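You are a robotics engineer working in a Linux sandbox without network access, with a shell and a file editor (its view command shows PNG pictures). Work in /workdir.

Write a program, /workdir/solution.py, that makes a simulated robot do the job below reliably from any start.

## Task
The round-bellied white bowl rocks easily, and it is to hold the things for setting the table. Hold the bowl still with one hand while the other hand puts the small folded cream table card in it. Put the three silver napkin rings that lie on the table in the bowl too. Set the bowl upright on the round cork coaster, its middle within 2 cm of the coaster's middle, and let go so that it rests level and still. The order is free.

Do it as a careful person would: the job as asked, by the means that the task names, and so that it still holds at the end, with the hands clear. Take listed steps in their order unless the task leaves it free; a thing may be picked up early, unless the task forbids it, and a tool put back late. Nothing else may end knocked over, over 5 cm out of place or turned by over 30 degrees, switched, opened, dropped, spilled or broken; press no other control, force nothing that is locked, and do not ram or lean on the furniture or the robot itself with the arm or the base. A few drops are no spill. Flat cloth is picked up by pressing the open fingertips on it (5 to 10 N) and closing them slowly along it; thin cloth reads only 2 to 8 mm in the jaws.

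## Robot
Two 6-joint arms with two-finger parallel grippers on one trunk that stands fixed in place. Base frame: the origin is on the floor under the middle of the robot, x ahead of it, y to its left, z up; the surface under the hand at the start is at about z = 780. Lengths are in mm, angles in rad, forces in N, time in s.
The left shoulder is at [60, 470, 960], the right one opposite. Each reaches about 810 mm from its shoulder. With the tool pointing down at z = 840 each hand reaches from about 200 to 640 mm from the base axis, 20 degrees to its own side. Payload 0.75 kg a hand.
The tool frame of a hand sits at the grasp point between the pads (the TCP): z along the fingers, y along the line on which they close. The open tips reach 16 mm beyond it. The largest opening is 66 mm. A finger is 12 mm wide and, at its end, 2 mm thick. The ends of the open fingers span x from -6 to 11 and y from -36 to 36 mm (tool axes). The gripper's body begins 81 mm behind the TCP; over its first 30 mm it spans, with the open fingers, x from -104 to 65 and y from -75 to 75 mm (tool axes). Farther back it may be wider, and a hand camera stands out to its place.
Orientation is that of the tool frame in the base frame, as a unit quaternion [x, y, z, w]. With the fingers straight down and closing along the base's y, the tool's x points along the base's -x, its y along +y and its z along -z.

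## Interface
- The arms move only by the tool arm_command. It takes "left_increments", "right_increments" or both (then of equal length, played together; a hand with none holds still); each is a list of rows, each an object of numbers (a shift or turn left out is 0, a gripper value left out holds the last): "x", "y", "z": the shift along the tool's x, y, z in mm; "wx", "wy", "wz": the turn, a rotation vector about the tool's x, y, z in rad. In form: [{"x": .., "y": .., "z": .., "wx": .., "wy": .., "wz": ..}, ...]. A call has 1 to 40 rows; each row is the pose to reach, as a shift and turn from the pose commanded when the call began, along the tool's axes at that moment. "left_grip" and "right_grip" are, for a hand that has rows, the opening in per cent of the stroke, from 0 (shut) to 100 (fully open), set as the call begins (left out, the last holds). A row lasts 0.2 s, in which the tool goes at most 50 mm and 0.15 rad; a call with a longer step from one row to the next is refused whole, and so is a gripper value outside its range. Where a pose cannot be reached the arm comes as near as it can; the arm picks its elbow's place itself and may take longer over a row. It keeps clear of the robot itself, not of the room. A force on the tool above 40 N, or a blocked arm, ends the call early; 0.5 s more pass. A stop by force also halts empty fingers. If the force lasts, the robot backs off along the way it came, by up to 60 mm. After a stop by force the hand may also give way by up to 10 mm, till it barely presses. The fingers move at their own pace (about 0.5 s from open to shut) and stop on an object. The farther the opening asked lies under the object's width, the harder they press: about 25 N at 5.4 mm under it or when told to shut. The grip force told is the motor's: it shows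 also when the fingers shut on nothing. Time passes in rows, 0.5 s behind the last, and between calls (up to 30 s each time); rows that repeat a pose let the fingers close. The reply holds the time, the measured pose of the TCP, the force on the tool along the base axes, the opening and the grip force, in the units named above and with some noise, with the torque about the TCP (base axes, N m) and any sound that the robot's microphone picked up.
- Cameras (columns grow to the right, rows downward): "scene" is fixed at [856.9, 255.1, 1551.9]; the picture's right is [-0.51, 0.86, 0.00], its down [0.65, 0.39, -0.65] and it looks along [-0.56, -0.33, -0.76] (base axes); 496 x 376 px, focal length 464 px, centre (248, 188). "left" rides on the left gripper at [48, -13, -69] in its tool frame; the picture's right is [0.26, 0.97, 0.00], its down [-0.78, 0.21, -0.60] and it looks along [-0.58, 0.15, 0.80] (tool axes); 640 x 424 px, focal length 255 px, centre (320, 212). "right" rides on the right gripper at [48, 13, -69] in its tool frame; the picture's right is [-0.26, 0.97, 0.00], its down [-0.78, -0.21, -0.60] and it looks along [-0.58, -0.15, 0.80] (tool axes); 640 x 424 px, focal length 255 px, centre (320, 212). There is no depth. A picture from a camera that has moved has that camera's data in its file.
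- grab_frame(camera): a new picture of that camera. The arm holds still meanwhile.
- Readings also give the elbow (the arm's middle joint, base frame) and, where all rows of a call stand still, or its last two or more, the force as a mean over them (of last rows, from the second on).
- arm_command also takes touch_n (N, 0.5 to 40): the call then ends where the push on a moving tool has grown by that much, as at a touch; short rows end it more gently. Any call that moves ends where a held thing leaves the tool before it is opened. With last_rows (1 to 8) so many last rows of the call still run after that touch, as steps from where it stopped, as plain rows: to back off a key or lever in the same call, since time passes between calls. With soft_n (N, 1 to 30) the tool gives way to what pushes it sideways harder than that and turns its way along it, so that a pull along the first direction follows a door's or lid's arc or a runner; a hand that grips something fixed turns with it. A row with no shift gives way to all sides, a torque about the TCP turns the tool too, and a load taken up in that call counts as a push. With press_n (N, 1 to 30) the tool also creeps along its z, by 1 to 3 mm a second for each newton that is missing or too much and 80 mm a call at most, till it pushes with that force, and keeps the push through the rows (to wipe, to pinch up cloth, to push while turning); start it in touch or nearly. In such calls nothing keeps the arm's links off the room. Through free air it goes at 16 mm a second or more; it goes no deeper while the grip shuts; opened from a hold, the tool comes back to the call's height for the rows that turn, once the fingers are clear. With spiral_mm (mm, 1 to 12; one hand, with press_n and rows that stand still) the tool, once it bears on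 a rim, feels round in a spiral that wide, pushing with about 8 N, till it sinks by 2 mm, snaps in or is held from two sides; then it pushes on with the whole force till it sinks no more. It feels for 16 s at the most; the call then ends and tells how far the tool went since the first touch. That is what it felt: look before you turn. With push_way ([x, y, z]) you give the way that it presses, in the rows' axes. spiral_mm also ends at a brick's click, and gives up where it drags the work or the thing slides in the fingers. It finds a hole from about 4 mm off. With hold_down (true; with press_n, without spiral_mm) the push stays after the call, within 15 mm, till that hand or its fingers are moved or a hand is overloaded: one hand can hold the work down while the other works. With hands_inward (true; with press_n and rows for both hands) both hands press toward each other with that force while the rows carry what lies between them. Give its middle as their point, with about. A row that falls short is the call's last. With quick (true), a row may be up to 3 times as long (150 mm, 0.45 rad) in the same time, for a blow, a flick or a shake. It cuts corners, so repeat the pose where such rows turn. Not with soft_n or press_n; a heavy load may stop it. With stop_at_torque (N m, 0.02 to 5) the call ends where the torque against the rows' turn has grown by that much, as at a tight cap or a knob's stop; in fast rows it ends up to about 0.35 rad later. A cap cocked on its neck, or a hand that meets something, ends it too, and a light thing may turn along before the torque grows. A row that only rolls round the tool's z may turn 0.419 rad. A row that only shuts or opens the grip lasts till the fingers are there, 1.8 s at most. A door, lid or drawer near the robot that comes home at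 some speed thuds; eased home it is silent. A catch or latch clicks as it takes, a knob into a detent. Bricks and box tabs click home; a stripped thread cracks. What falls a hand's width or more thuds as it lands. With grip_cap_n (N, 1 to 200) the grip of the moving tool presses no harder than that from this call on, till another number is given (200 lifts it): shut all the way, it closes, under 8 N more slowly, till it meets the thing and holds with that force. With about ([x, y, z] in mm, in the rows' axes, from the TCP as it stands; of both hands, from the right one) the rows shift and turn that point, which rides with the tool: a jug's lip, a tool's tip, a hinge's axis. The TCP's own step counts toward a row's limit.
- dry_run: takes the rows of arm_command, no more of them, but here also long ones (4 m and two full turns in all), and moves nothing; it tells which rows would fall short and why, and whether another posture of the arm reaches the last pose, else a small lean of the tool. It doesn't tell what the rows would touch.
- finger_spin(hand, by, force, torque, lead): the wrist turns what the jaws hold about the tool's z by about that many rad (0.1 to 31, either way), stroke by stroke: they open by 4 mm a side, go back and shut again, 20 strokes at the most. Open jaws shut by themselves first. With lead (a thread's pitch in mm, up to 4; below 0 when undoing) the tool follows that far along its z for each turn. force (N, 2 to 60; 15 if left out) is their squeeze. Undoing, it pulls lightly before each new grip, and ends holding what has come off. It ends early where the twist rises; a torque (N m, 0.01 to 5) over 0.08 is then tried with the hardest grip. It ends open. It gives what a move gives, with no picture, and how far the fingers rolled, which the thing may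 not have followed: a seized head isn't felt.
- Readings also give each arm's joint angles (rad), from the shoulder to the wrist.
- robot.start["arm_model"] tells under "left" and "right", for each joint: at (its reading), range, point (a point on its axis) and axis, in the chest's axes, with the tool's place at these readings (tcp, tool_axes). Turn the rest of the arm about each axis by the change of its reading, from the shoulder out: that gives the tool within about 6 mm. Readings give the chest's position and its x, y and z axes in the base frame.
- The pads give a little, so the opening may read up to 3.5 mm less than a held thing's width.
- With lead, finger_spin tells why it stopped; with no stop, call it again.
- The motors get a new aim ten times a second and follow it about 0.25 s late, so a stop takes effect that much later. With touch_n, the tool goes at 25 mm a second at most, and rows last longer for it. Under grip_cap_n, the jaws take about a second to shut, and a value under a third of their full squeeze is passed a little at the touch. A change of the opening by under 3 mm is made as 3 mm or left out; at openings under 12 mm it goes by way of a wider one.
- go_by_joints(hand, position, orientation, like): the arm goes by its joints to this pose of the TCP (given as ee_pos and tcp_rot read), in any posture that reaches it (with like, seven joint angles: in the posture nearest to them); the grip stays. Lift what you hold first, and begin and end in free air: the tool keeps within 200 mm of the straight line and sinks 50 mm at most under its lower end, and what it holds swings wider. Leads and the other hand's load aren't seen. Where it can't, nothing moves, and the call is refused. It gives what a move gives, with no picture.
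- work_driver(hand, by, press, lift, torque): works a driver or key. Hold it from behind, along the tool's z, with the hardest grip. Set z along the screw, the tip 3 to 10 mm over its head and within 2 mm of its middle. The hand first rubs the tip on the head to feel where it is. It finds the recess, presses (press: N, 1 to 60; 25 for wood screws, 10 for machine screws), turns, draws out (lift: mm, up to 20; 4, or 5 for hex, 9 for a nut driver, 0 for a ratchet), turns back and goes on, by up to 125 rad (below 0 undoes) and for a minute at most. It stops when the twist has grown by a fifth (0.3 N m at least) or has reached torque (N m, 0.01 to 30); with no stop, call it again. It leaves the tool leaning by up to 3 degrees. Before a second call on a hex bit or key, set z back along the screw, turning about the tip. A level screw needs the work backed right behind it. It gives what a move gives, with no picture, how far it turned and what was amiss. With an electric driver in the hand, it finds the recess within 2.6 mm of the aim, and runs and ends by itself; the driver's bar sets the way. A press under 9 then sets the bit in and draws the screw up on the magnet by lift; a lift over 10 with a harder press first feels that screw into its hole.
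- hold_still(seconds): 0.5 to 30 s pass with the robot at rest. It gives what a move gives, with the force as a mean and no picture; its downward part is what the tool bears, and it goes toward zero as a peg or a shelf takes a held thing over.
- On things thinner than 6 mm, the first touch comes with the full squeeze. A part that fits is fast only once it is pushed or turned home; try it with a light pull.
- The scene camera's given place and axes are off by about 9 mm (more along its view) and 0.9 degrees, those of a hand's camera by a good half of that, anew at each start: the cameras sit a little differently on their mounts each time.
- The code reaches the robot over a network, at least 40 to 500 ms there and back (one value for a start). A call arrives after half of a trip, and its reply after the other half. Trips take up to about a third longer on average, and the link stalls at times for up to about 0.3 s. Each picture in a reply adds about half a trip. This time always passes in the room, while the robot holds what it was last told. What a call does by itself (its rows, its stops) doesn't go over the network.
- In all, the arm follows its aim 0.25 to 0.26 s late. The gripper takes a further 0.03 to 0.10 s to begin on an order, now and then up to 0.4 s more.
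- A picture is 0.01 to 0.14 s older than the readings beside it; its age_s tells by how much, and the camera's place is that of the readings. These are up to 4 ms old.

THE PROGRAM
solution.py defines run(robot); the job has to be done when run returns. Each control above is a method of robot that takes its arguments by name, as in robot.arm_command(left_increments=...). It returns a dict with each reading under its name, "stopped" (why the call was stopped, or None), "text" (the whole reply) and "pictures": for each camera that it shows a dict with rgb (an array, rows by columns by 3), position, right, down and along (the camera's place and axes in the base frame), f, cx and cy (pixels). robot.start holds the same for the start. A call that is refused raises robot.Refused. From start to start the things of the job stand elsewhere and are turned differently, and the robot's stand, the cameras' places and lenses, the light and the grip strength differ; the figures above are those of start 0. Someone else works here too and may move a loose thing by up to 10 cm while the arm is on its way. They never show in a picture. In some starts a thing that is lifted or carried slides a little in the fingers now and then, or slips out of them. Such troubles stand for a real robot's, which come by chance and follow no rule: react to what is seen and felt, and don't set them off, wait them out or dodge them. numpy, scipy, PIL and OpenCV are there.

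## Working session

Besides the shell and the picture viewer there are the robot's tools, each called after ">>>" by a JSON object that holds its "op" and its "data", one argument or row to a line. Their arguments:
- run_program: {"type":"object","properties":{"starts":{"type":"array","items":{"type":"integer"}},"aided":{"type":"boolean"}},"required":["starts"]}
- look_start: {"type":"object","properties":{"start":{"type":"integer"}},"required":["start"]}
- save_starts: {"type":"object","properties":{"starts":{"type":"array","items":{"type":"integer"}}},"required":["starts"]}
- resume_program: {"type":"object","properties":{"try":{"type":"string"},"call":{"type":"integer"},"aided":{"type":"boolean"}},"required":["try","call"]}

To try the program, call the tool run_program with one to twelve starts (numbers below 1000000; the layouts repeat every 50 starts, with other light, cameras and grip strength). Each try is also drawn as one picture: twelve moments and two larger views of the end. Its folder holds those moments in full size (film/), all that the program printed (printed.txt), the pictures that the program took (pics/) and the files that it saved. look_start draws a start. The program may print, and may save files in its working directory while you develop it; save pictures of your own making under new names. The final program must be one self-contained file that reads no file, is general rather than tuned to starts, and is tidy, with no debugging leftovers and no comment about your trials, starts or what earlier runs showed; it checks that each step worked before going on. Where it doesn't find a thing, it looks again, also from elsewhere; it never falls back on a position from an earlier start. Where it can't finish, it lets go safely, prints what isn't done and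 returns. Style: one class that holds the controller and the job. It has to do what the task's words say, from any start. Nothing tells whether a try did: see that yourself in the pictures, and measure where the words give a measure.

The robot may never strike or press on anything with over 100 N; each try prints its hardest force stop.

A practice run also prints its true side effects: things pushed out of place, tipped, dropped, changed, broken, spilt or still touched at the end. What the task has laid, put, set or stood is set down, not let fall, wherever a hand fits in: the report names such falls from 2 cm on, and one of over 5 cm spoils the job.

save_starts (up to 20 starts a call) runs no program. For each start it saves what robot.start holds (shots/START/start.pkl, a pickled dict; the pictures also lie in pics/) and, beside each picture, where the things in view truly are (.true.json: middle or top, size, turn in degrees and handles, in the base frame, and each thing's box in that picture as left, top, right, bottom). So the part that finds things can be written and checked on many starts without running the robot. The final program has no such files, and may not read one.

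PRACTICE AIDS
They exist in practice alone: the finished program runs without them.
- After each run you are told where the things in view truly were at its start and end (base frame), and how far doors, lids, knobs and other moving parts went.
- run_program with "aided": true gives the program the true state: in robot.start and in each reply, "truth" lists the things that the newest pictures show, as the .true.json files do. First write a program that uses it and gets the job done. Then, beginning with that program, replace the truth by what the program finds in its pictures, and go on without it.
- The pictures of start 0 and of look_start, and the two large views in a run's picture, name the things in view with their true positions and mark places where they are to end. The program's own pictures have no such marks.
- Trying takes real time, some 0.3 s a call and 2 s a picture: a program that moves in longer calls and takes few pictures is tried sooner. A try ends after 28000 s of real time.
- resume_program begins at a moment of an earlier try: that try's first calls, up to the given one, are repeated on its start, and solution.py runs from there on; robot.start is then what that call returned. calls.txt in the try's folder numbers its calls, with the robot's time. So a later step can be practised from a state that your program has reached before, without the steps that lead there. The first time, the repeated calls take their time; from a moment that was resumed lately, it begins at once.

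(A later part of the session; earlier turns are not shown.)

```bash
cd /workdir; ls; ls dev sol runs; cat sol/a_head.py sol/b_vision.py
```

```text
dev
pics
runs
shots
sol
solution.py
start0
dev:
base.py
crops.py
data.py
exp.py
feat.py
fing.py
fingfit.pkl
fingfit.py
lib.py
m.png
m0.png
m1.png
m2.png
mont.py
rect.py
sc.py
sc2.py
sc3.py
sc4.py
show.py
st.py
v0.py

runs:
003_start0
004_start0
004_start1
004_start17
004_start24
004_start4
004_start6
005_start5
006_start17
007_start17
008_start17
009_start17
010_start17
011_start0
011_start1
011_start17
011_start2
011_start3
011_start6
012_start17
013_start17
014_start17
015_start17

sol:
a_head.py
b_vision.py
"""Fill the white bowl with three napkin rings and the table card, and set it on the coaster.

Lengths are in mm and angles in rad. The scene camera tells roughly where things are; each grasp
and set-down is aimed by fitting the thing's outline in the picture of the hand that does it.
"""
from types import SimpleNamespace

import cv2
import numpy as np
from scipy.spatial.transform import Rotation

UP = np.array([0.0, 0.0, 1.0])
FLAT = np.array([1.0, 1.0, 0.0])
DEG = np.pi / 180
TABLE = 780.0
SHOULDER = {"left": np.array([60.0, 470.0, 960.0]), "right": np.array([60.0, -470.0, 960.0])}
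WRIST = 200.0  # from the wrist's centre to the TCP
PAD_X, TIP_Z = 2.5, 16.0  # middle of the pads and end of the fingers, in the tool frame

# A thing's place is the middle of its foot.
RING_RADIUS, RING_HEIGHT = 23.0, 28.0
CARD_LENGTH, CARD_WIDTH, CARD_HEIGHT = 90.0, 46.0, 55.0
BOWL_RADIUS, BOWL_HEIGHT, BOWL_FLOOR = 75.0, 68.0, 8.0
BOWL_INSIDE = ([8, 20, 30, 37, 50, 68], [34, 47, 55, 58.6, 63.5, 67])  # heights, radii
BOWL_OUTSIDE = ([0, 20, 30, 40, 50, 68], [32, 57, 63.5, 68, 71.5, 75])
COASTER_RADIUS, COASTER_HEIGHT = 50.0, 6.0


# ---------------------------------------------------------------- geometry

def turn(vector):
    return Rotation.from_rotvec(vector).as_matrix()


def turn_of(matrix):
    return Rotation.from_matrix(matrix).as_rotvec()


def heading(angle):
    return np.array([np.cos(angle), np.sin(angle), 0.0])


def bearing(vector):
    return np.arctan2(vector[1], vector[0])


def wrap(angle):
    return (angle + np.pi) % (2 * np.pi) - np.pi


def apart(a, b):
    """Distance between places as seen from above."""
    return np.linalg.norm((np.asarray(a) - b)[..., :2], axis=-1)


def leaning(towards, angle):
    """The turn that leans an upright thing by angle towards a bearing."""
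    return turn(angle * np.cross(UP, heading(towards)))


def pointing_down(yaw):
    """Tool axes with the fingers down; the hand's camera looks ahead along yaw."""
    return turn(yaw * UP) @ np.diag([-1.0, 1.0, -1.0])


def grid(xs, ys, zs):
    return np.stack(np.meshgrid(xs, ys, zs, indexing="ij"), -1).reshape(-1, 3).astype(float)


def patch(centre, reach, step, heights=(0,)):
    """Places on a grid round centre."""
    span = np.arange(-(reach // step), reach // step + 1) * step
    offsets = grid(span, span, heights)
    return centre + offsets[apart(offsets, 0) <= reach]


def circle(radius, height, count=72):
    """Points and tangents of a level circle."""
    angles = np.arange(count) * 2 * np.pi / count
    cos, sin, zero = np.cos(angles), np.sin(angles), np.zeros(count)
    return np.c_[radius * cos, radius * sin, zero + height], np.c_[-sin, cos, zero]


# ---------------------------------------------------------------- pictures

def make_view(picture):
    """A picture's camera with three channels: brightness, red over blue, and green tinge."""
    rgb = np.asarray(picture["rgb"], np.float32)
    red, green, blue = np.log(cv2.GaussianBlur(rgb, (0, 0), 0.7) + 10).transpose(2, 0, 1)
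    tinge = cv2.GaussianBlur(green - 0.6 * red - 0.4 * blue, (0, 0), 1.0)
    return SimpleNamespace(
        place=np.array(picture["position"], float),
        axes=np.array([picture["right"], picture["down"], picture["along"]], float).T,
        focal=picture["f"], centre=np.array([picture["cx"], picture["cy"]]),
        pixels=np.dstack([(red + green + blue) / 3, red - blue, tinge,
                          cv2.dilate(rgb[..., 0], np.ones((3, 3))) < 252]).astype(np.float32))


def project(view, points):
    """Pixel positions of points, and the pixels per mm there."""
    local = (points - view.place) @ view.axes
    scale = view.focal / np.maximum(local[..., 2:], 1.0)
    return local[..., :2] * scale + view.centre, scale


def sample(view, uv):
    """The channels at pixel positions; NaN outside the picture and where it is masked."""
    flat = np.clip(uv, -9, 9999).astype(np.float32).reshape(-1, uv.shape[-2], 2)
    parts = [cv2.remap(view.pixels, flat[i:i + 30000], None, cv2.INTER_LINEAR,
                       borderValue=(np.nan,) * 4) for i in range(0, len(flat), 30000)]
    values = np.concatenate(parts).reshape(uv.shape[:-1] + (4,))
    return SimpleNamespace(bright=values[..., 0], warm=values[..., 1], green=values[..., 2],
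                           unclipped=values[..., 3])


def mask(view, points, margin=2):
    """Blank out the convex hull of points."""
    cover = np.zeros(view.pixels.shape[:2], np.uint8)
    uv = np.clip(project(view, points)[0], -9999, 9999)
    cv2.fillConvexPoly(cover, cv2.convexHull(uv.astype(np.int32)), 1)
    view.pixels[cv2.dilate(cover, np.ones((2 * margin + 1,) * 2, np.uint8)) > 0] = np.nan


def trace(view, points, tangents):
    """An outline in the picture: pixel positions, outward normals and pixels per mm."""
    uv, scale = project(view, points)
    along = project(view, points + 0.5 * tangents)[0] - uv
    along /= np.linalg.norm(along, axis=-1, keepdims=True) + 1e-9
    return uv, along[..., ::-1] * [-1, 1], scale


# Each of these tells how well a pixel fits a thing's outline: 1 or more is a clear fit.

def finger_edge(view, uv, out, scale):
    return (sample(view, uv - 1.2 * out).bright - sample(view, uv + 1.2 * out).bright) / 0.4


def ring_edge(view, uv, out, scale):
    """The ring's polished lip is a thin colourless line between reflections of the table."""
    step = np.maximum(2.0, 1.7 * scale) * out
    inner, a, b, c, outer = (sample(view, uv + k * step) for k in (-1, -0.3, 0, 0.3, 1))
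    return (np.minimum(inner.warm, outer.warm) - (a.warm + 2 * b.warm + c.warm) / 4) / 0.08


def far_ring_edge(view, uv, out, scale):
    """From afar a ring is a dark hole with a lighter lip."""
    inner, lip, outer = (sample(view, uv + k * scale * out) for k in (-7, 0, 12))
    dark = (np.minimum(lip.bright, outer.bright + 0.15) - inner.bright) / 0.25
    grey = (np.minimum(inner.warm, outer.warm + 0.03) - lip.warm) / 0.08
    wood = (outer.green > view.table.green - 0.05) & (outer.bright > view.table.bright - 0.8)
    return (np.clip(dark, -1, 1) + np.clip(grey, -1, 1)) / 2 * wood


def bowl_edge(view, uv, out, scale):
    """The bowl's lip is white, and whiter than whatever lies behind it."""
    inner, outer = sample(view, uv - 1.5 * out), sample(view, uv + 1.5 * out)
    step = np.maximum(outer.warm - inner.warm, 0) + 0.5 * (inner.bright - outer.bright)
    return step / 0.2 * (inner.bright > view.table.bright - 0.35) * (inner.warm < view.table.warm - 0.1)


def coaster_edge(view, uv, out, scale):
    step = np.maximum(1.5, 2.5 * scale) * out
    inner, outer = sample(view, uv - step), sample(view, uv + step)
    cork = (inner.green > view.table.green - 0.05) & (inner.warm > view.table.warm + 0.08)
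    return (inner.warm - outer.warm) / 0.15 * cork


def card_edge(view, uv, out, scale):
    """The card is a shade greener than the table, and its edges are sharp."""
    inner, outer = sample(view, uv - 1.7 * out), sample(view, uv + 1.7 * out)
    behind = np.where(outer.unclipped > 0.5, outer.green, view.table.green)
    tinge = (inner.green - behind) / 0.04 * inner.unclipped
    sharp = (abs(inner.bright - outer.bright) + abs(inner.warm - outer.warm)) / 0.25
    return (0.7 * np.clip(tinge, 0, 2) + 0.5 * np.minimum(sharp, 1)) * like_paper(view, inner)


def like_paper(view, pixel):
    return ((pixel.green > view.table.green + 0.012) & (pixel.bright > view.table.bright - 0.8)
            & (pixel.warm < view.table.warm + 0.15))


def card_corners(lying=False):
    """The two ends of the fold, then the free corners of each leaf; the fold runs along x."""
    x, y = CARD_LENGTH / 2, CARD_WIDTH / 2
    corners = np.array([[-x, 0, CARD_HEIGHT], [x, 0, CARD_HEIGHT],
                        [x, y, 0], [-x, y, 0], [x, -y, 0], [-x, -y, 0]])
    if lying:
        corners = corners @ turn([np.pi / 2 + np.arctan2(y, CARD_HEIGHT), 0, 0]).T
        corners -= [0, corners[:, 1].min() / 2 + corners[:, 1].max() / 2, corners[:, 2].min()]
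    return corners


def card_outline(view, place, corners, count=8):
    """The parts of the card's edges that have card on one side only in this view."""
    uv = project(view, place + corners)[0].astype(np.float32)
    leaves = uv[[0, 1, 2, 3]], uv[[0, 1, 4, 5]]

    def covered(pixel):
        return any(cv2.pointPolygonTest(leaf, tuple(pixel.tolist()), False) > 0 for leaf in leaves)

    points, tangents = [], []
    for a, b in (0, 1), (1, 2), (2, 3), (3, 0), (1, 4), (4, 5), (5, 0):
        along = (corners[b] - corners[a]) / np.linalg.norm(corners[b] - corners[a])
        line = corners[a] + np.linspace(0.1, 0.9, count)[:, None] * (corners[b] - corners[a])
        for point, pixel, out in zip(line, *trace(view, place + line, along)[:2]):
            side = covered(pixel - 2 * out) - covered(pixel + 2 * out)
            if side:
                points.append(point)
                tangents.append(side * along)
    return np.array(points).reshape(-1, 3), np.array(tangents).reshape(-1, 3)


def rate(view, outline, edge, places):
    """How much of an outline shows at each of the places (0 to 1)."""
    points, tangents = outline
    fits = edge(view, *trace(view, places[:, None] + points, tangents))
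    seen = np.isfinite(fits).sum(1)
    return np.clip(np.nan_to_num(fits), 0, 1).sum(1) / np.maximum(seen, 0.5 * len(points))
```

```bash
cd /workdir; cat dev/lib.py
```

```text
import numpy as np, pickle, time
from scipy.spatial.transform import Rotation as Rot
SH={'left':np.array([60,470,960.]),'right':np.array([60,-470,960.])}
def pose(r,h): return np.array(r[h+'_ee_pos'],float), Rot.from_quat(r[h+'_tcp_rot']).as_matrix()
def Rz(a): return Rot.from_euler('z',a).as_matrix()
def down(yaw=0.0,tilt=0.0,roll=0.0):
    return Rz(yaw)@Rot.from_euler('y',-tilt).as_matrix()@np.diag([-1.,1,-1])@Rz(roll)
def natural(h,p,tilt=None,roll=0):
    d=p-SH[h]; yaw=np.arctan2(d[1],d[0])
    if tilt is None:
        for tilt in np.radians(np.arange(0,60,2)):
            if np.linalg.norm(p-200*down(yaw,tilt)[:,2]-SH[h])<585: break
    return down(yaw,tilt,roll)
def rows_to(p,R,p1,R1,step=35,astep=0.12,extra=0):
    d=R.T@(p1-p); w=Rot.from_matrix(R.T@R1).as_rotvec()
    n=int(max(1,np.ceil(np.linalg.norm(d)/step),np.ceil(np.linalg.norm(w)/astep)))
    rows=[dict(zip(['x','y','z','wx','wy','wz'],map(float,np.r_[d,w]*min(1,(i+1)/n)))) for i in range(n+extra)]
    return rows
def truth(r,name): return [t for t in r['truth'] if t['name']==name]
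class Bot:
    def __init__(s,robot):
        s.robot=robot; s.r=robot.start if 'left_ee_pos' in robot.start else robot.hold_still(seconds=.5); s.log=[]
        s.cmd={h:pose(s.r,h) for h in SH}
    def go(s,h,p=None,R=None,grip=None,step=35,extra=1,**kw):
        p0,R0=s.cmd[h]
        p=p0 if p is None else np.array(p,float); R=R0 if R is None else R
        a={h+'_increments':rows_to(p0,R0,p,R,step=step,extra=extra)}
        if grip is not None: a[h+'_grip']=grip
        s.r=s.robot.arm_command(**a,**kw); s.cmd[h]=(p,R)
        if s.r['stopped']: print('STOP',s.r['stopped']); s.cmd[h]=pose(s.r,h)
        return s.r
    def shot(s,c,tag=''):
        g=s.robot.grab_frame(camera=c)
        s.log.append(dict(tag=tag,cam=c,pic=g['pictures'][c],truth=g.get('truth'),r={k:v for k,v in s.r.items() if k not in('pictures','truth')},cmd=dict(s.cmd)))
        return g
    def save(s): pickle.dump(s.log,open('log.pkl','wb'))
def rot(w): return cv2.Rodrigues(np.asarray(w,float))[0]
def mkview(pic,tool=None,mount=np.zeros(6)):
    v=NS(f=pic['f'],c=np.array([pic['cx'],pic['cy']]),pos=np.array(pic['position'],float),A=np.array([pic['right'],pic['down'],pic['along']]).T)
    if tool is not None:
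        p,R=tool; v.pos=v.pos+R@mount[:3]; v.A=R@rot(mount[3:])@R.T@v.A
    v.rgb=pic['rgb']; L=np.log(cv2.GaussianBlur(pic['rgb'].astype(np.float32),(0,0),0.7)+10)
    v.lum=L.mean(2); v.warm=L[...,0]-L[...,2]; v.green=L[...,1]-.6*L[...,0]-.4*L[...,2]
    return v
def proj(v,X):
    d=(X-v.pos)@v.A; return d[...,:2]/np.maximum(d[...,2:],1)*v.f+v.c
def samp(im,uv): return map_coordinates(im,[uv[...,1],uv[...,0]],order=1,mode='constant',cval=np.nan)
def circle(r,n=72):
    a=np.arange(n)*2*np.pi/n; return np.c_[r*np.cos(a),r*np.sin(a),0*a],np.c_[-np.sin(a),np.cos(a),0*a]
def fit(v,P,T,c,R,resp,sig,ranges,off=0,thr=0):
    c0,R0=c.copy(),R.copy(); x=np.zeros(6)
    f=lambda x,P: proj(v,P@(rot(x[3:])@R0).T+c0+x[:3])
    for rng in ranges:
        uv=f(x,P); t=f(x,P+.5*T)-uv; t/=np.linalg.norm(t,axis=1)[:,None]+1e-9; n=np.c_[-t[:,1],t[:,0]]
        s=np.arange(-rng,rng+.01,.5); sc=v.f/((P@R0.T+c0-v.pos)@v.A[:,2])
        r=np.nan_to_num(resp(v,uv[:,None]+s[:,None]*n[:,None],n[:,None],sc[:,None]),nan=-1)
        j=r.argmax(1); ok=(r.max(1)>thr)&(j>0)&(j<len(s)-1); tgt=uv+(s[j]-off*sc)[:,None]*n
        for k in range(3):
            u=f(x,P); e=((tgt-u)*n).sum(1)
            J=np.stack([((f(x+d,P)-u)*n).sum(1)/d.sum() for d in np.diag([.1]*3+[.001]*3)],1)
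            w=ok/(1+(e/max(.8,rng/4))**2)**2
            x=x+np.linalg.solve(J.T@(J*w[:,None])+np.diag(1/sig**2),J.T@(w*e)-x/sig**2)
    return c0+x[:3],rot(x[3:])@R0,np.mean(ok&(abs(e)<1.2)),f(x,P)
def ring_resp(v,uv,n,sc):
    d=np.maximum(2.,1.7*sc)[...,None]*n
    return np.minimum(samp(v.warm,uv+d),samp(v.warm,uv-d))-(2*samp(v.warm,uv)+samp(v.warm,uv+d*.3)+samp(v.warm,uv-d*.3))/4
def bowl_resp(v,uv,n,sc):
    o=samp(v.warm,uv+1.5*n)-samp(v.warm,uv-1.5*n)
    return o*(samp(v.lum,uv-2*n)>4.3)*(samp(v.lum,uv+3*n)>3.9)
def search(v,P,T,c,resp,rad,step,dzs=(-12,-6,0,6,12)):
    best=[]
    g=np.arange(-rad,rad+.1,step); G=np.stack(np.meshgrid(g,g,dzs),-1).reshape(-1,3)
    X=c+G[:,None]+P; uv=proj(v,X); t=proj(v,X+.5*T)-uv; t/=np.linalg.norm(t,axis=2)[...,None]; n=np.stack([-t[...,1],t[...,0]],-1)
    sc=v.f/((X-v.pos)@v.A[:,2])
    r=np.clip(np.nan_to_num(resp(v,uv,n,sc)),0,.1).mean(1)
    return c+G[r.argmax()]
import cv2
from types import SimpleNamespace as NS
from scipy.ndimage import map_coordinates
np.set_printoptions(precision=1,suppress=True,linewidth=200)
UP=np.array([0,0,1.])
def unit(a): return np.array([np.cos(a),np.sin(a),0])
def finger_model(o):
    P=[];T=[]
    for s in(-1,1):
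        y=o/2+.1
        for p0,d,ts,sg in [((8.34,s*(y+2.2),15.84),(.208,s*.419,-1),np.linspace(3,30,10),s),((8.34,s*y,15.84),(-1,0,0),[3,5,7],-s),((-1.41,s*y,15.84),(-.349,s*.094,-1),np.linspace(3,30,10),-s)]:
            for t in ts: P.append(np.array(p0)+t*np.array(d)); T.append(sg*np.array(d))
    return np.array(P),np.array(T)
def finger_resp(v,uv,n,sc): return samp(v.lum,uv-1.2*n)-samp(v.lum,uv+1.2*n)
def card_model(v,c,R):
    V=np.array([[-45,0,55],[45,0,55],[45,23,0],[-45,23,0],[45,-23,0],[-45,-23,0.]])
    q=proj(v,V@R.T+c).astype(np.float32); P=[];T=[]
    ins=lambda u:any(cv2.pointPolygonTest(q[list(k)],(float(u[0]),float(u[1])),False)>0 for k in[(0,1,2,3),(0,1,4,5)])
    for a,b in[(0,1),(1,2),(2,3),(3,0),(1,4),(4,5),(5,0)]:
        t=V[b]-V[a]; t/=np.linalg.norm(t); d=q[b]-q[a]; n=np.array([-d[1],d[0]])/(np.linalg.norm(d)+1e-6)
        for s in np.linspace(.08,.92,10):
            X=V[a]+s*(V[b]-V[a]); u=proj(v,X@R.T+c); k=int(ins(u+2*n))-int(ins(u-2*n))
            if k: P.append(X);T.append(k*t)
    return np.array(P),np.array(T)
def card_resp(v,uv,n,sc): return 2*(samp(v.green,uv+1.5*n)-samp(v.green,uv-1.5*n))
class Exp(Bot):
    verbose=False
    def __init__(s,robot):
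        super().__init__(robot); s.mount={}
        if 'left_ee_pos' not in s.r: s.r=robot.hold_still(seconds=.5)
        s.mount={}; s.lean={h:np.zeros(3) for h in SH}
        for h in SH:
            p,R=pose(s.r,h); v=mkview((s.r if h in s.r['pictures'] else robot.grab_frame(camera=h))['pictures'][h],(p,R)); P,T=finger_model(s.r[h+'_opening'])
            c=search(v,P@R.T,T@R.T,p,lambda *a:finger_resp(*a)*.2,12,1.,np.arange(-12,13,2))
            c,R2,q,_=fit(v,P,T,c,R,finger_resp,np.array([6,6,6,.008,.008,.008]),[8,5,3,2],thr=.1)
            D=R.T@R@R2.T@R; s.mount[h]=np.r_[R2.T@(v.pos-c)-R.T@(v.pos-p),Rot.from_matrix(R2.T@R).as_rotvec()]; pass
    def now(s,h):
        p,R=pose(s.r,h); return p,rot(s.lean[h])@R
    def mv(s,h,p,R,grip=None,step=35,fb=False,extra=1,**kw):
        p0,R0=s.cmd[h]; R=rot(-s.lean[h])@R; p=np.array(p,float)
        if fb: pm,Rm=pose(s.r,h); p=p+p0-pm; R=R0@Rm.T@R
        w=Rot.from_matrix(R0.T@R).as_rotvec(); n=int(max(1,np.ceil(np.linalg.norm(p-p0)/step),np.ceil(np.linalg.norm(w)/.1)))
        rows=[]
        for i in range(n+extra):
            t=min(1,(i+1)/n); Rt=R0@rot(w*t); pt=(1-t)*(p0-200*R0[:,2])+t*(p-200*R[:,2])+200*Rt[:,2]
            rows.append(dict(zip(['x','y','z','wx','wy','wz'],map(float,np.r_[R0.T@(pt-p0),w*t]))))
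        a={h+'_increments':rows}
        if grip is not None: a[h+'_grip']=grip
        s.r=s.robot.arm_command(**a,**kw); s.cmd[h]=(p,R)
        bad=[l for l in s.r['text'].split('\n') if not l.startswith(('left_','right_','clock','chest')) and 'allow' not in l and 'so far' not in l]
        if bad or s.r['stopped']: print('NOTE',s.r['stopped'],bad)
        if s.r['stopped'] or 'out of reach' in s.r['text']: s.cmd[h]=pose(s.r,h)
    def grip(s,h,g,**kw):
        s.r=s.robot.arm_command(**{h+'_increments':[{}]*4,h+'_grip':g},**kw); print('  grip',h,g,s.r[h+'_opening'],s.r[h+'_gripper_force'],s.r[h+'_contact_force'],s.r['stopped'],[l for l in s.r['text'].split('\n') if not l.startswith(('left_','right_','clock','chest')) and 'allow' not in l and 'so far' not in l])
    def view(s,h,tag=''):
        g=s.shot(h,tag); p,R=pose(s.r,h); v=mkview(g['pictures'][h],(p,R),s.mount[h]); L=rot(s.lean[h]); v.pos=p+L@(v.pos-p); v.A=L@v.A; s.truth=g['truth']; return v
    def look(s,h,kind,c,yaw=0,upd=True):
        v=s.view(h,kind); p,_=pose(s.r,h); R0=Rz(yaw)
        if kind=='card': P,T=card_model(v,c,R0); resp=card_resp
        else: P,T=circle(21 if kind=='ring' else 74.5); resp=ring_resp if kind=='ring' else bowl_resp
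        c1=search(v,P[::2]@R0.T,T[::2]@R0.T,c,resp,24,1.5)
        if kind=='card': P,T=card_model(v,c1,R0)
        k=.02 if kind=='ring' else .05
        c2,R2,q,uv=fit(v,P,T,c1,R0,resp,np.array([20,20,20,k,k,.1 if kind=='card' else .001]),[8,6,4,3,2],thr=.02)
        w=np.cross(R2[:,2],UP)
        if upd: s.lean[h]=s.lean[h]+w; c2=p+rot(w)@(c2-p)
        if s.verbose or q<.4: print('  look',h,kind,f'q{q:.2f}','c',c2,'d',c2-c,'w',np.degrees(w),'lean',np.degrees(s.lean[h]))
        return c2,np.arctan2(R2[1,0],R2[0,0])
    def state(s,tag):
        t=s.shot('scene',tag)['truth']; b=[x for x in t if x['name']=='cereal bowl'][0]; bc=np.array(b['centre'])
        print(tag,'bowl',bc,'tilt',b['tilt'],[(x['name'][-4:],(np.array(x['centre'])-bc*[1,1,0]).tolist(),x['tilt'],x['foot_top_z']) for x in t if x['name'] in('napkin ring','table card') and np.linalg.norm((np.array(x['centre'])-bc)[:2])<90]); return t
    def rimpose(s,c,phi,tilt,depth):
        u=unit(phi); R=Rz(phi+np.pi/2)@Rot.from_euler('x',tilt).as_matrix()@down()
        return c+73*u+R[:,2]*(depth-16)-2.5*R[:,0],R
    def take_bowl(s,c,phi,tilt=np.radians(14),depth=26):
        h='right'; g,R=s.rimpose(c,phi,tilt,depth)
        s.mv(h,g-130*R[:,2],R,grip=70); s.mv(h,g-80*R[:,2],R)
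        c,_=s.look(h,'bowl',c); g,R=s.rimpose(c,phi,tilt,depth)
        s.mv(h,g-40*R[:,2],R,fb=True,step=15)
        c,_=s.look(h,'bowl',c); g,R=s.rimpose(c,phi,tilt,depth)
        s.mv(h,g,R,fb=True,step=12); print('  at',s.now(h)[0]-g)
        s.grip(h,0); s.state('gripped'); c2,_=s.look(h,'bowl',c,upd=False)
        return c,g,R
    def take_ring(s,h,c,R):
        c=np.array(c)+[0,0,14]; off=lambda c:c-4*UP-2.5*R[:,0]
        s.mv(h,off(c)+130*UP,R,grip=100); s.mv(h,off(c)+70*UP,R)
        c,_=s.look(h,'ring',c); s.mv(h,off(c)+30*UP,R,fb=True,step=15)
        c,_=s.look(h,'ring',c); s.mv(h,off(c),R,fb=True,step=10); print('  at',s.now(h)[0]-off(c))
        s.grip(h,0); p,Rn=s.now(h); held=Rn.T@(c-28*UP-p); held[1]=0
        s.mv(h,p+130*UP,R); print('  lifted',s.r[h+'_opening']); return held
    def take_card(s,t,tilt=0,depth=20,g=0,**kw):
        h='left'; c=np.array(t['centre'])*[1,1,0]+780*UP; yaw=np.radians((t['yaw']+90+50)%180-90-50)
        off=lambda c:c+(55+16-depth)*UP-2.5*R[:,0]; R=down(yaw,tilt)
        s.mv(h,off(c)+130*UP,R,grip=70); s.mv(h,off(c)+80*UP,R)
        c,yaw=s.look(h,'card',c,yaw); R=down(yaw,tilt); s.mv(h,off(c)+40*UP,R,fb=True,step=15)
        c,yaw=s.look(h,'card',c,yaw); R=down(yaw,tilt); s.mv(h,off(c),R,fb=True,step=10); print('  at',s.now(h)[0]-off(c))
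        s.grip(h,g,**kw); p,Rn=s.now(h); held=Rn.T@(c-p); held[1]=0; s.view(h,'card held')
        s.mv(h,p+100*UP,R,step=20); print('  lifted',s.r[h+'_opening']); s.view(h,'card lifted'); print([x for x in s.truth if 'card' in x['name']],s.now(h)[0]); return held
    def bowl(s,t): return np.array([x for x in t if x['name']=='cereal bowl'][0]['centre'])+[0,0,33]
```

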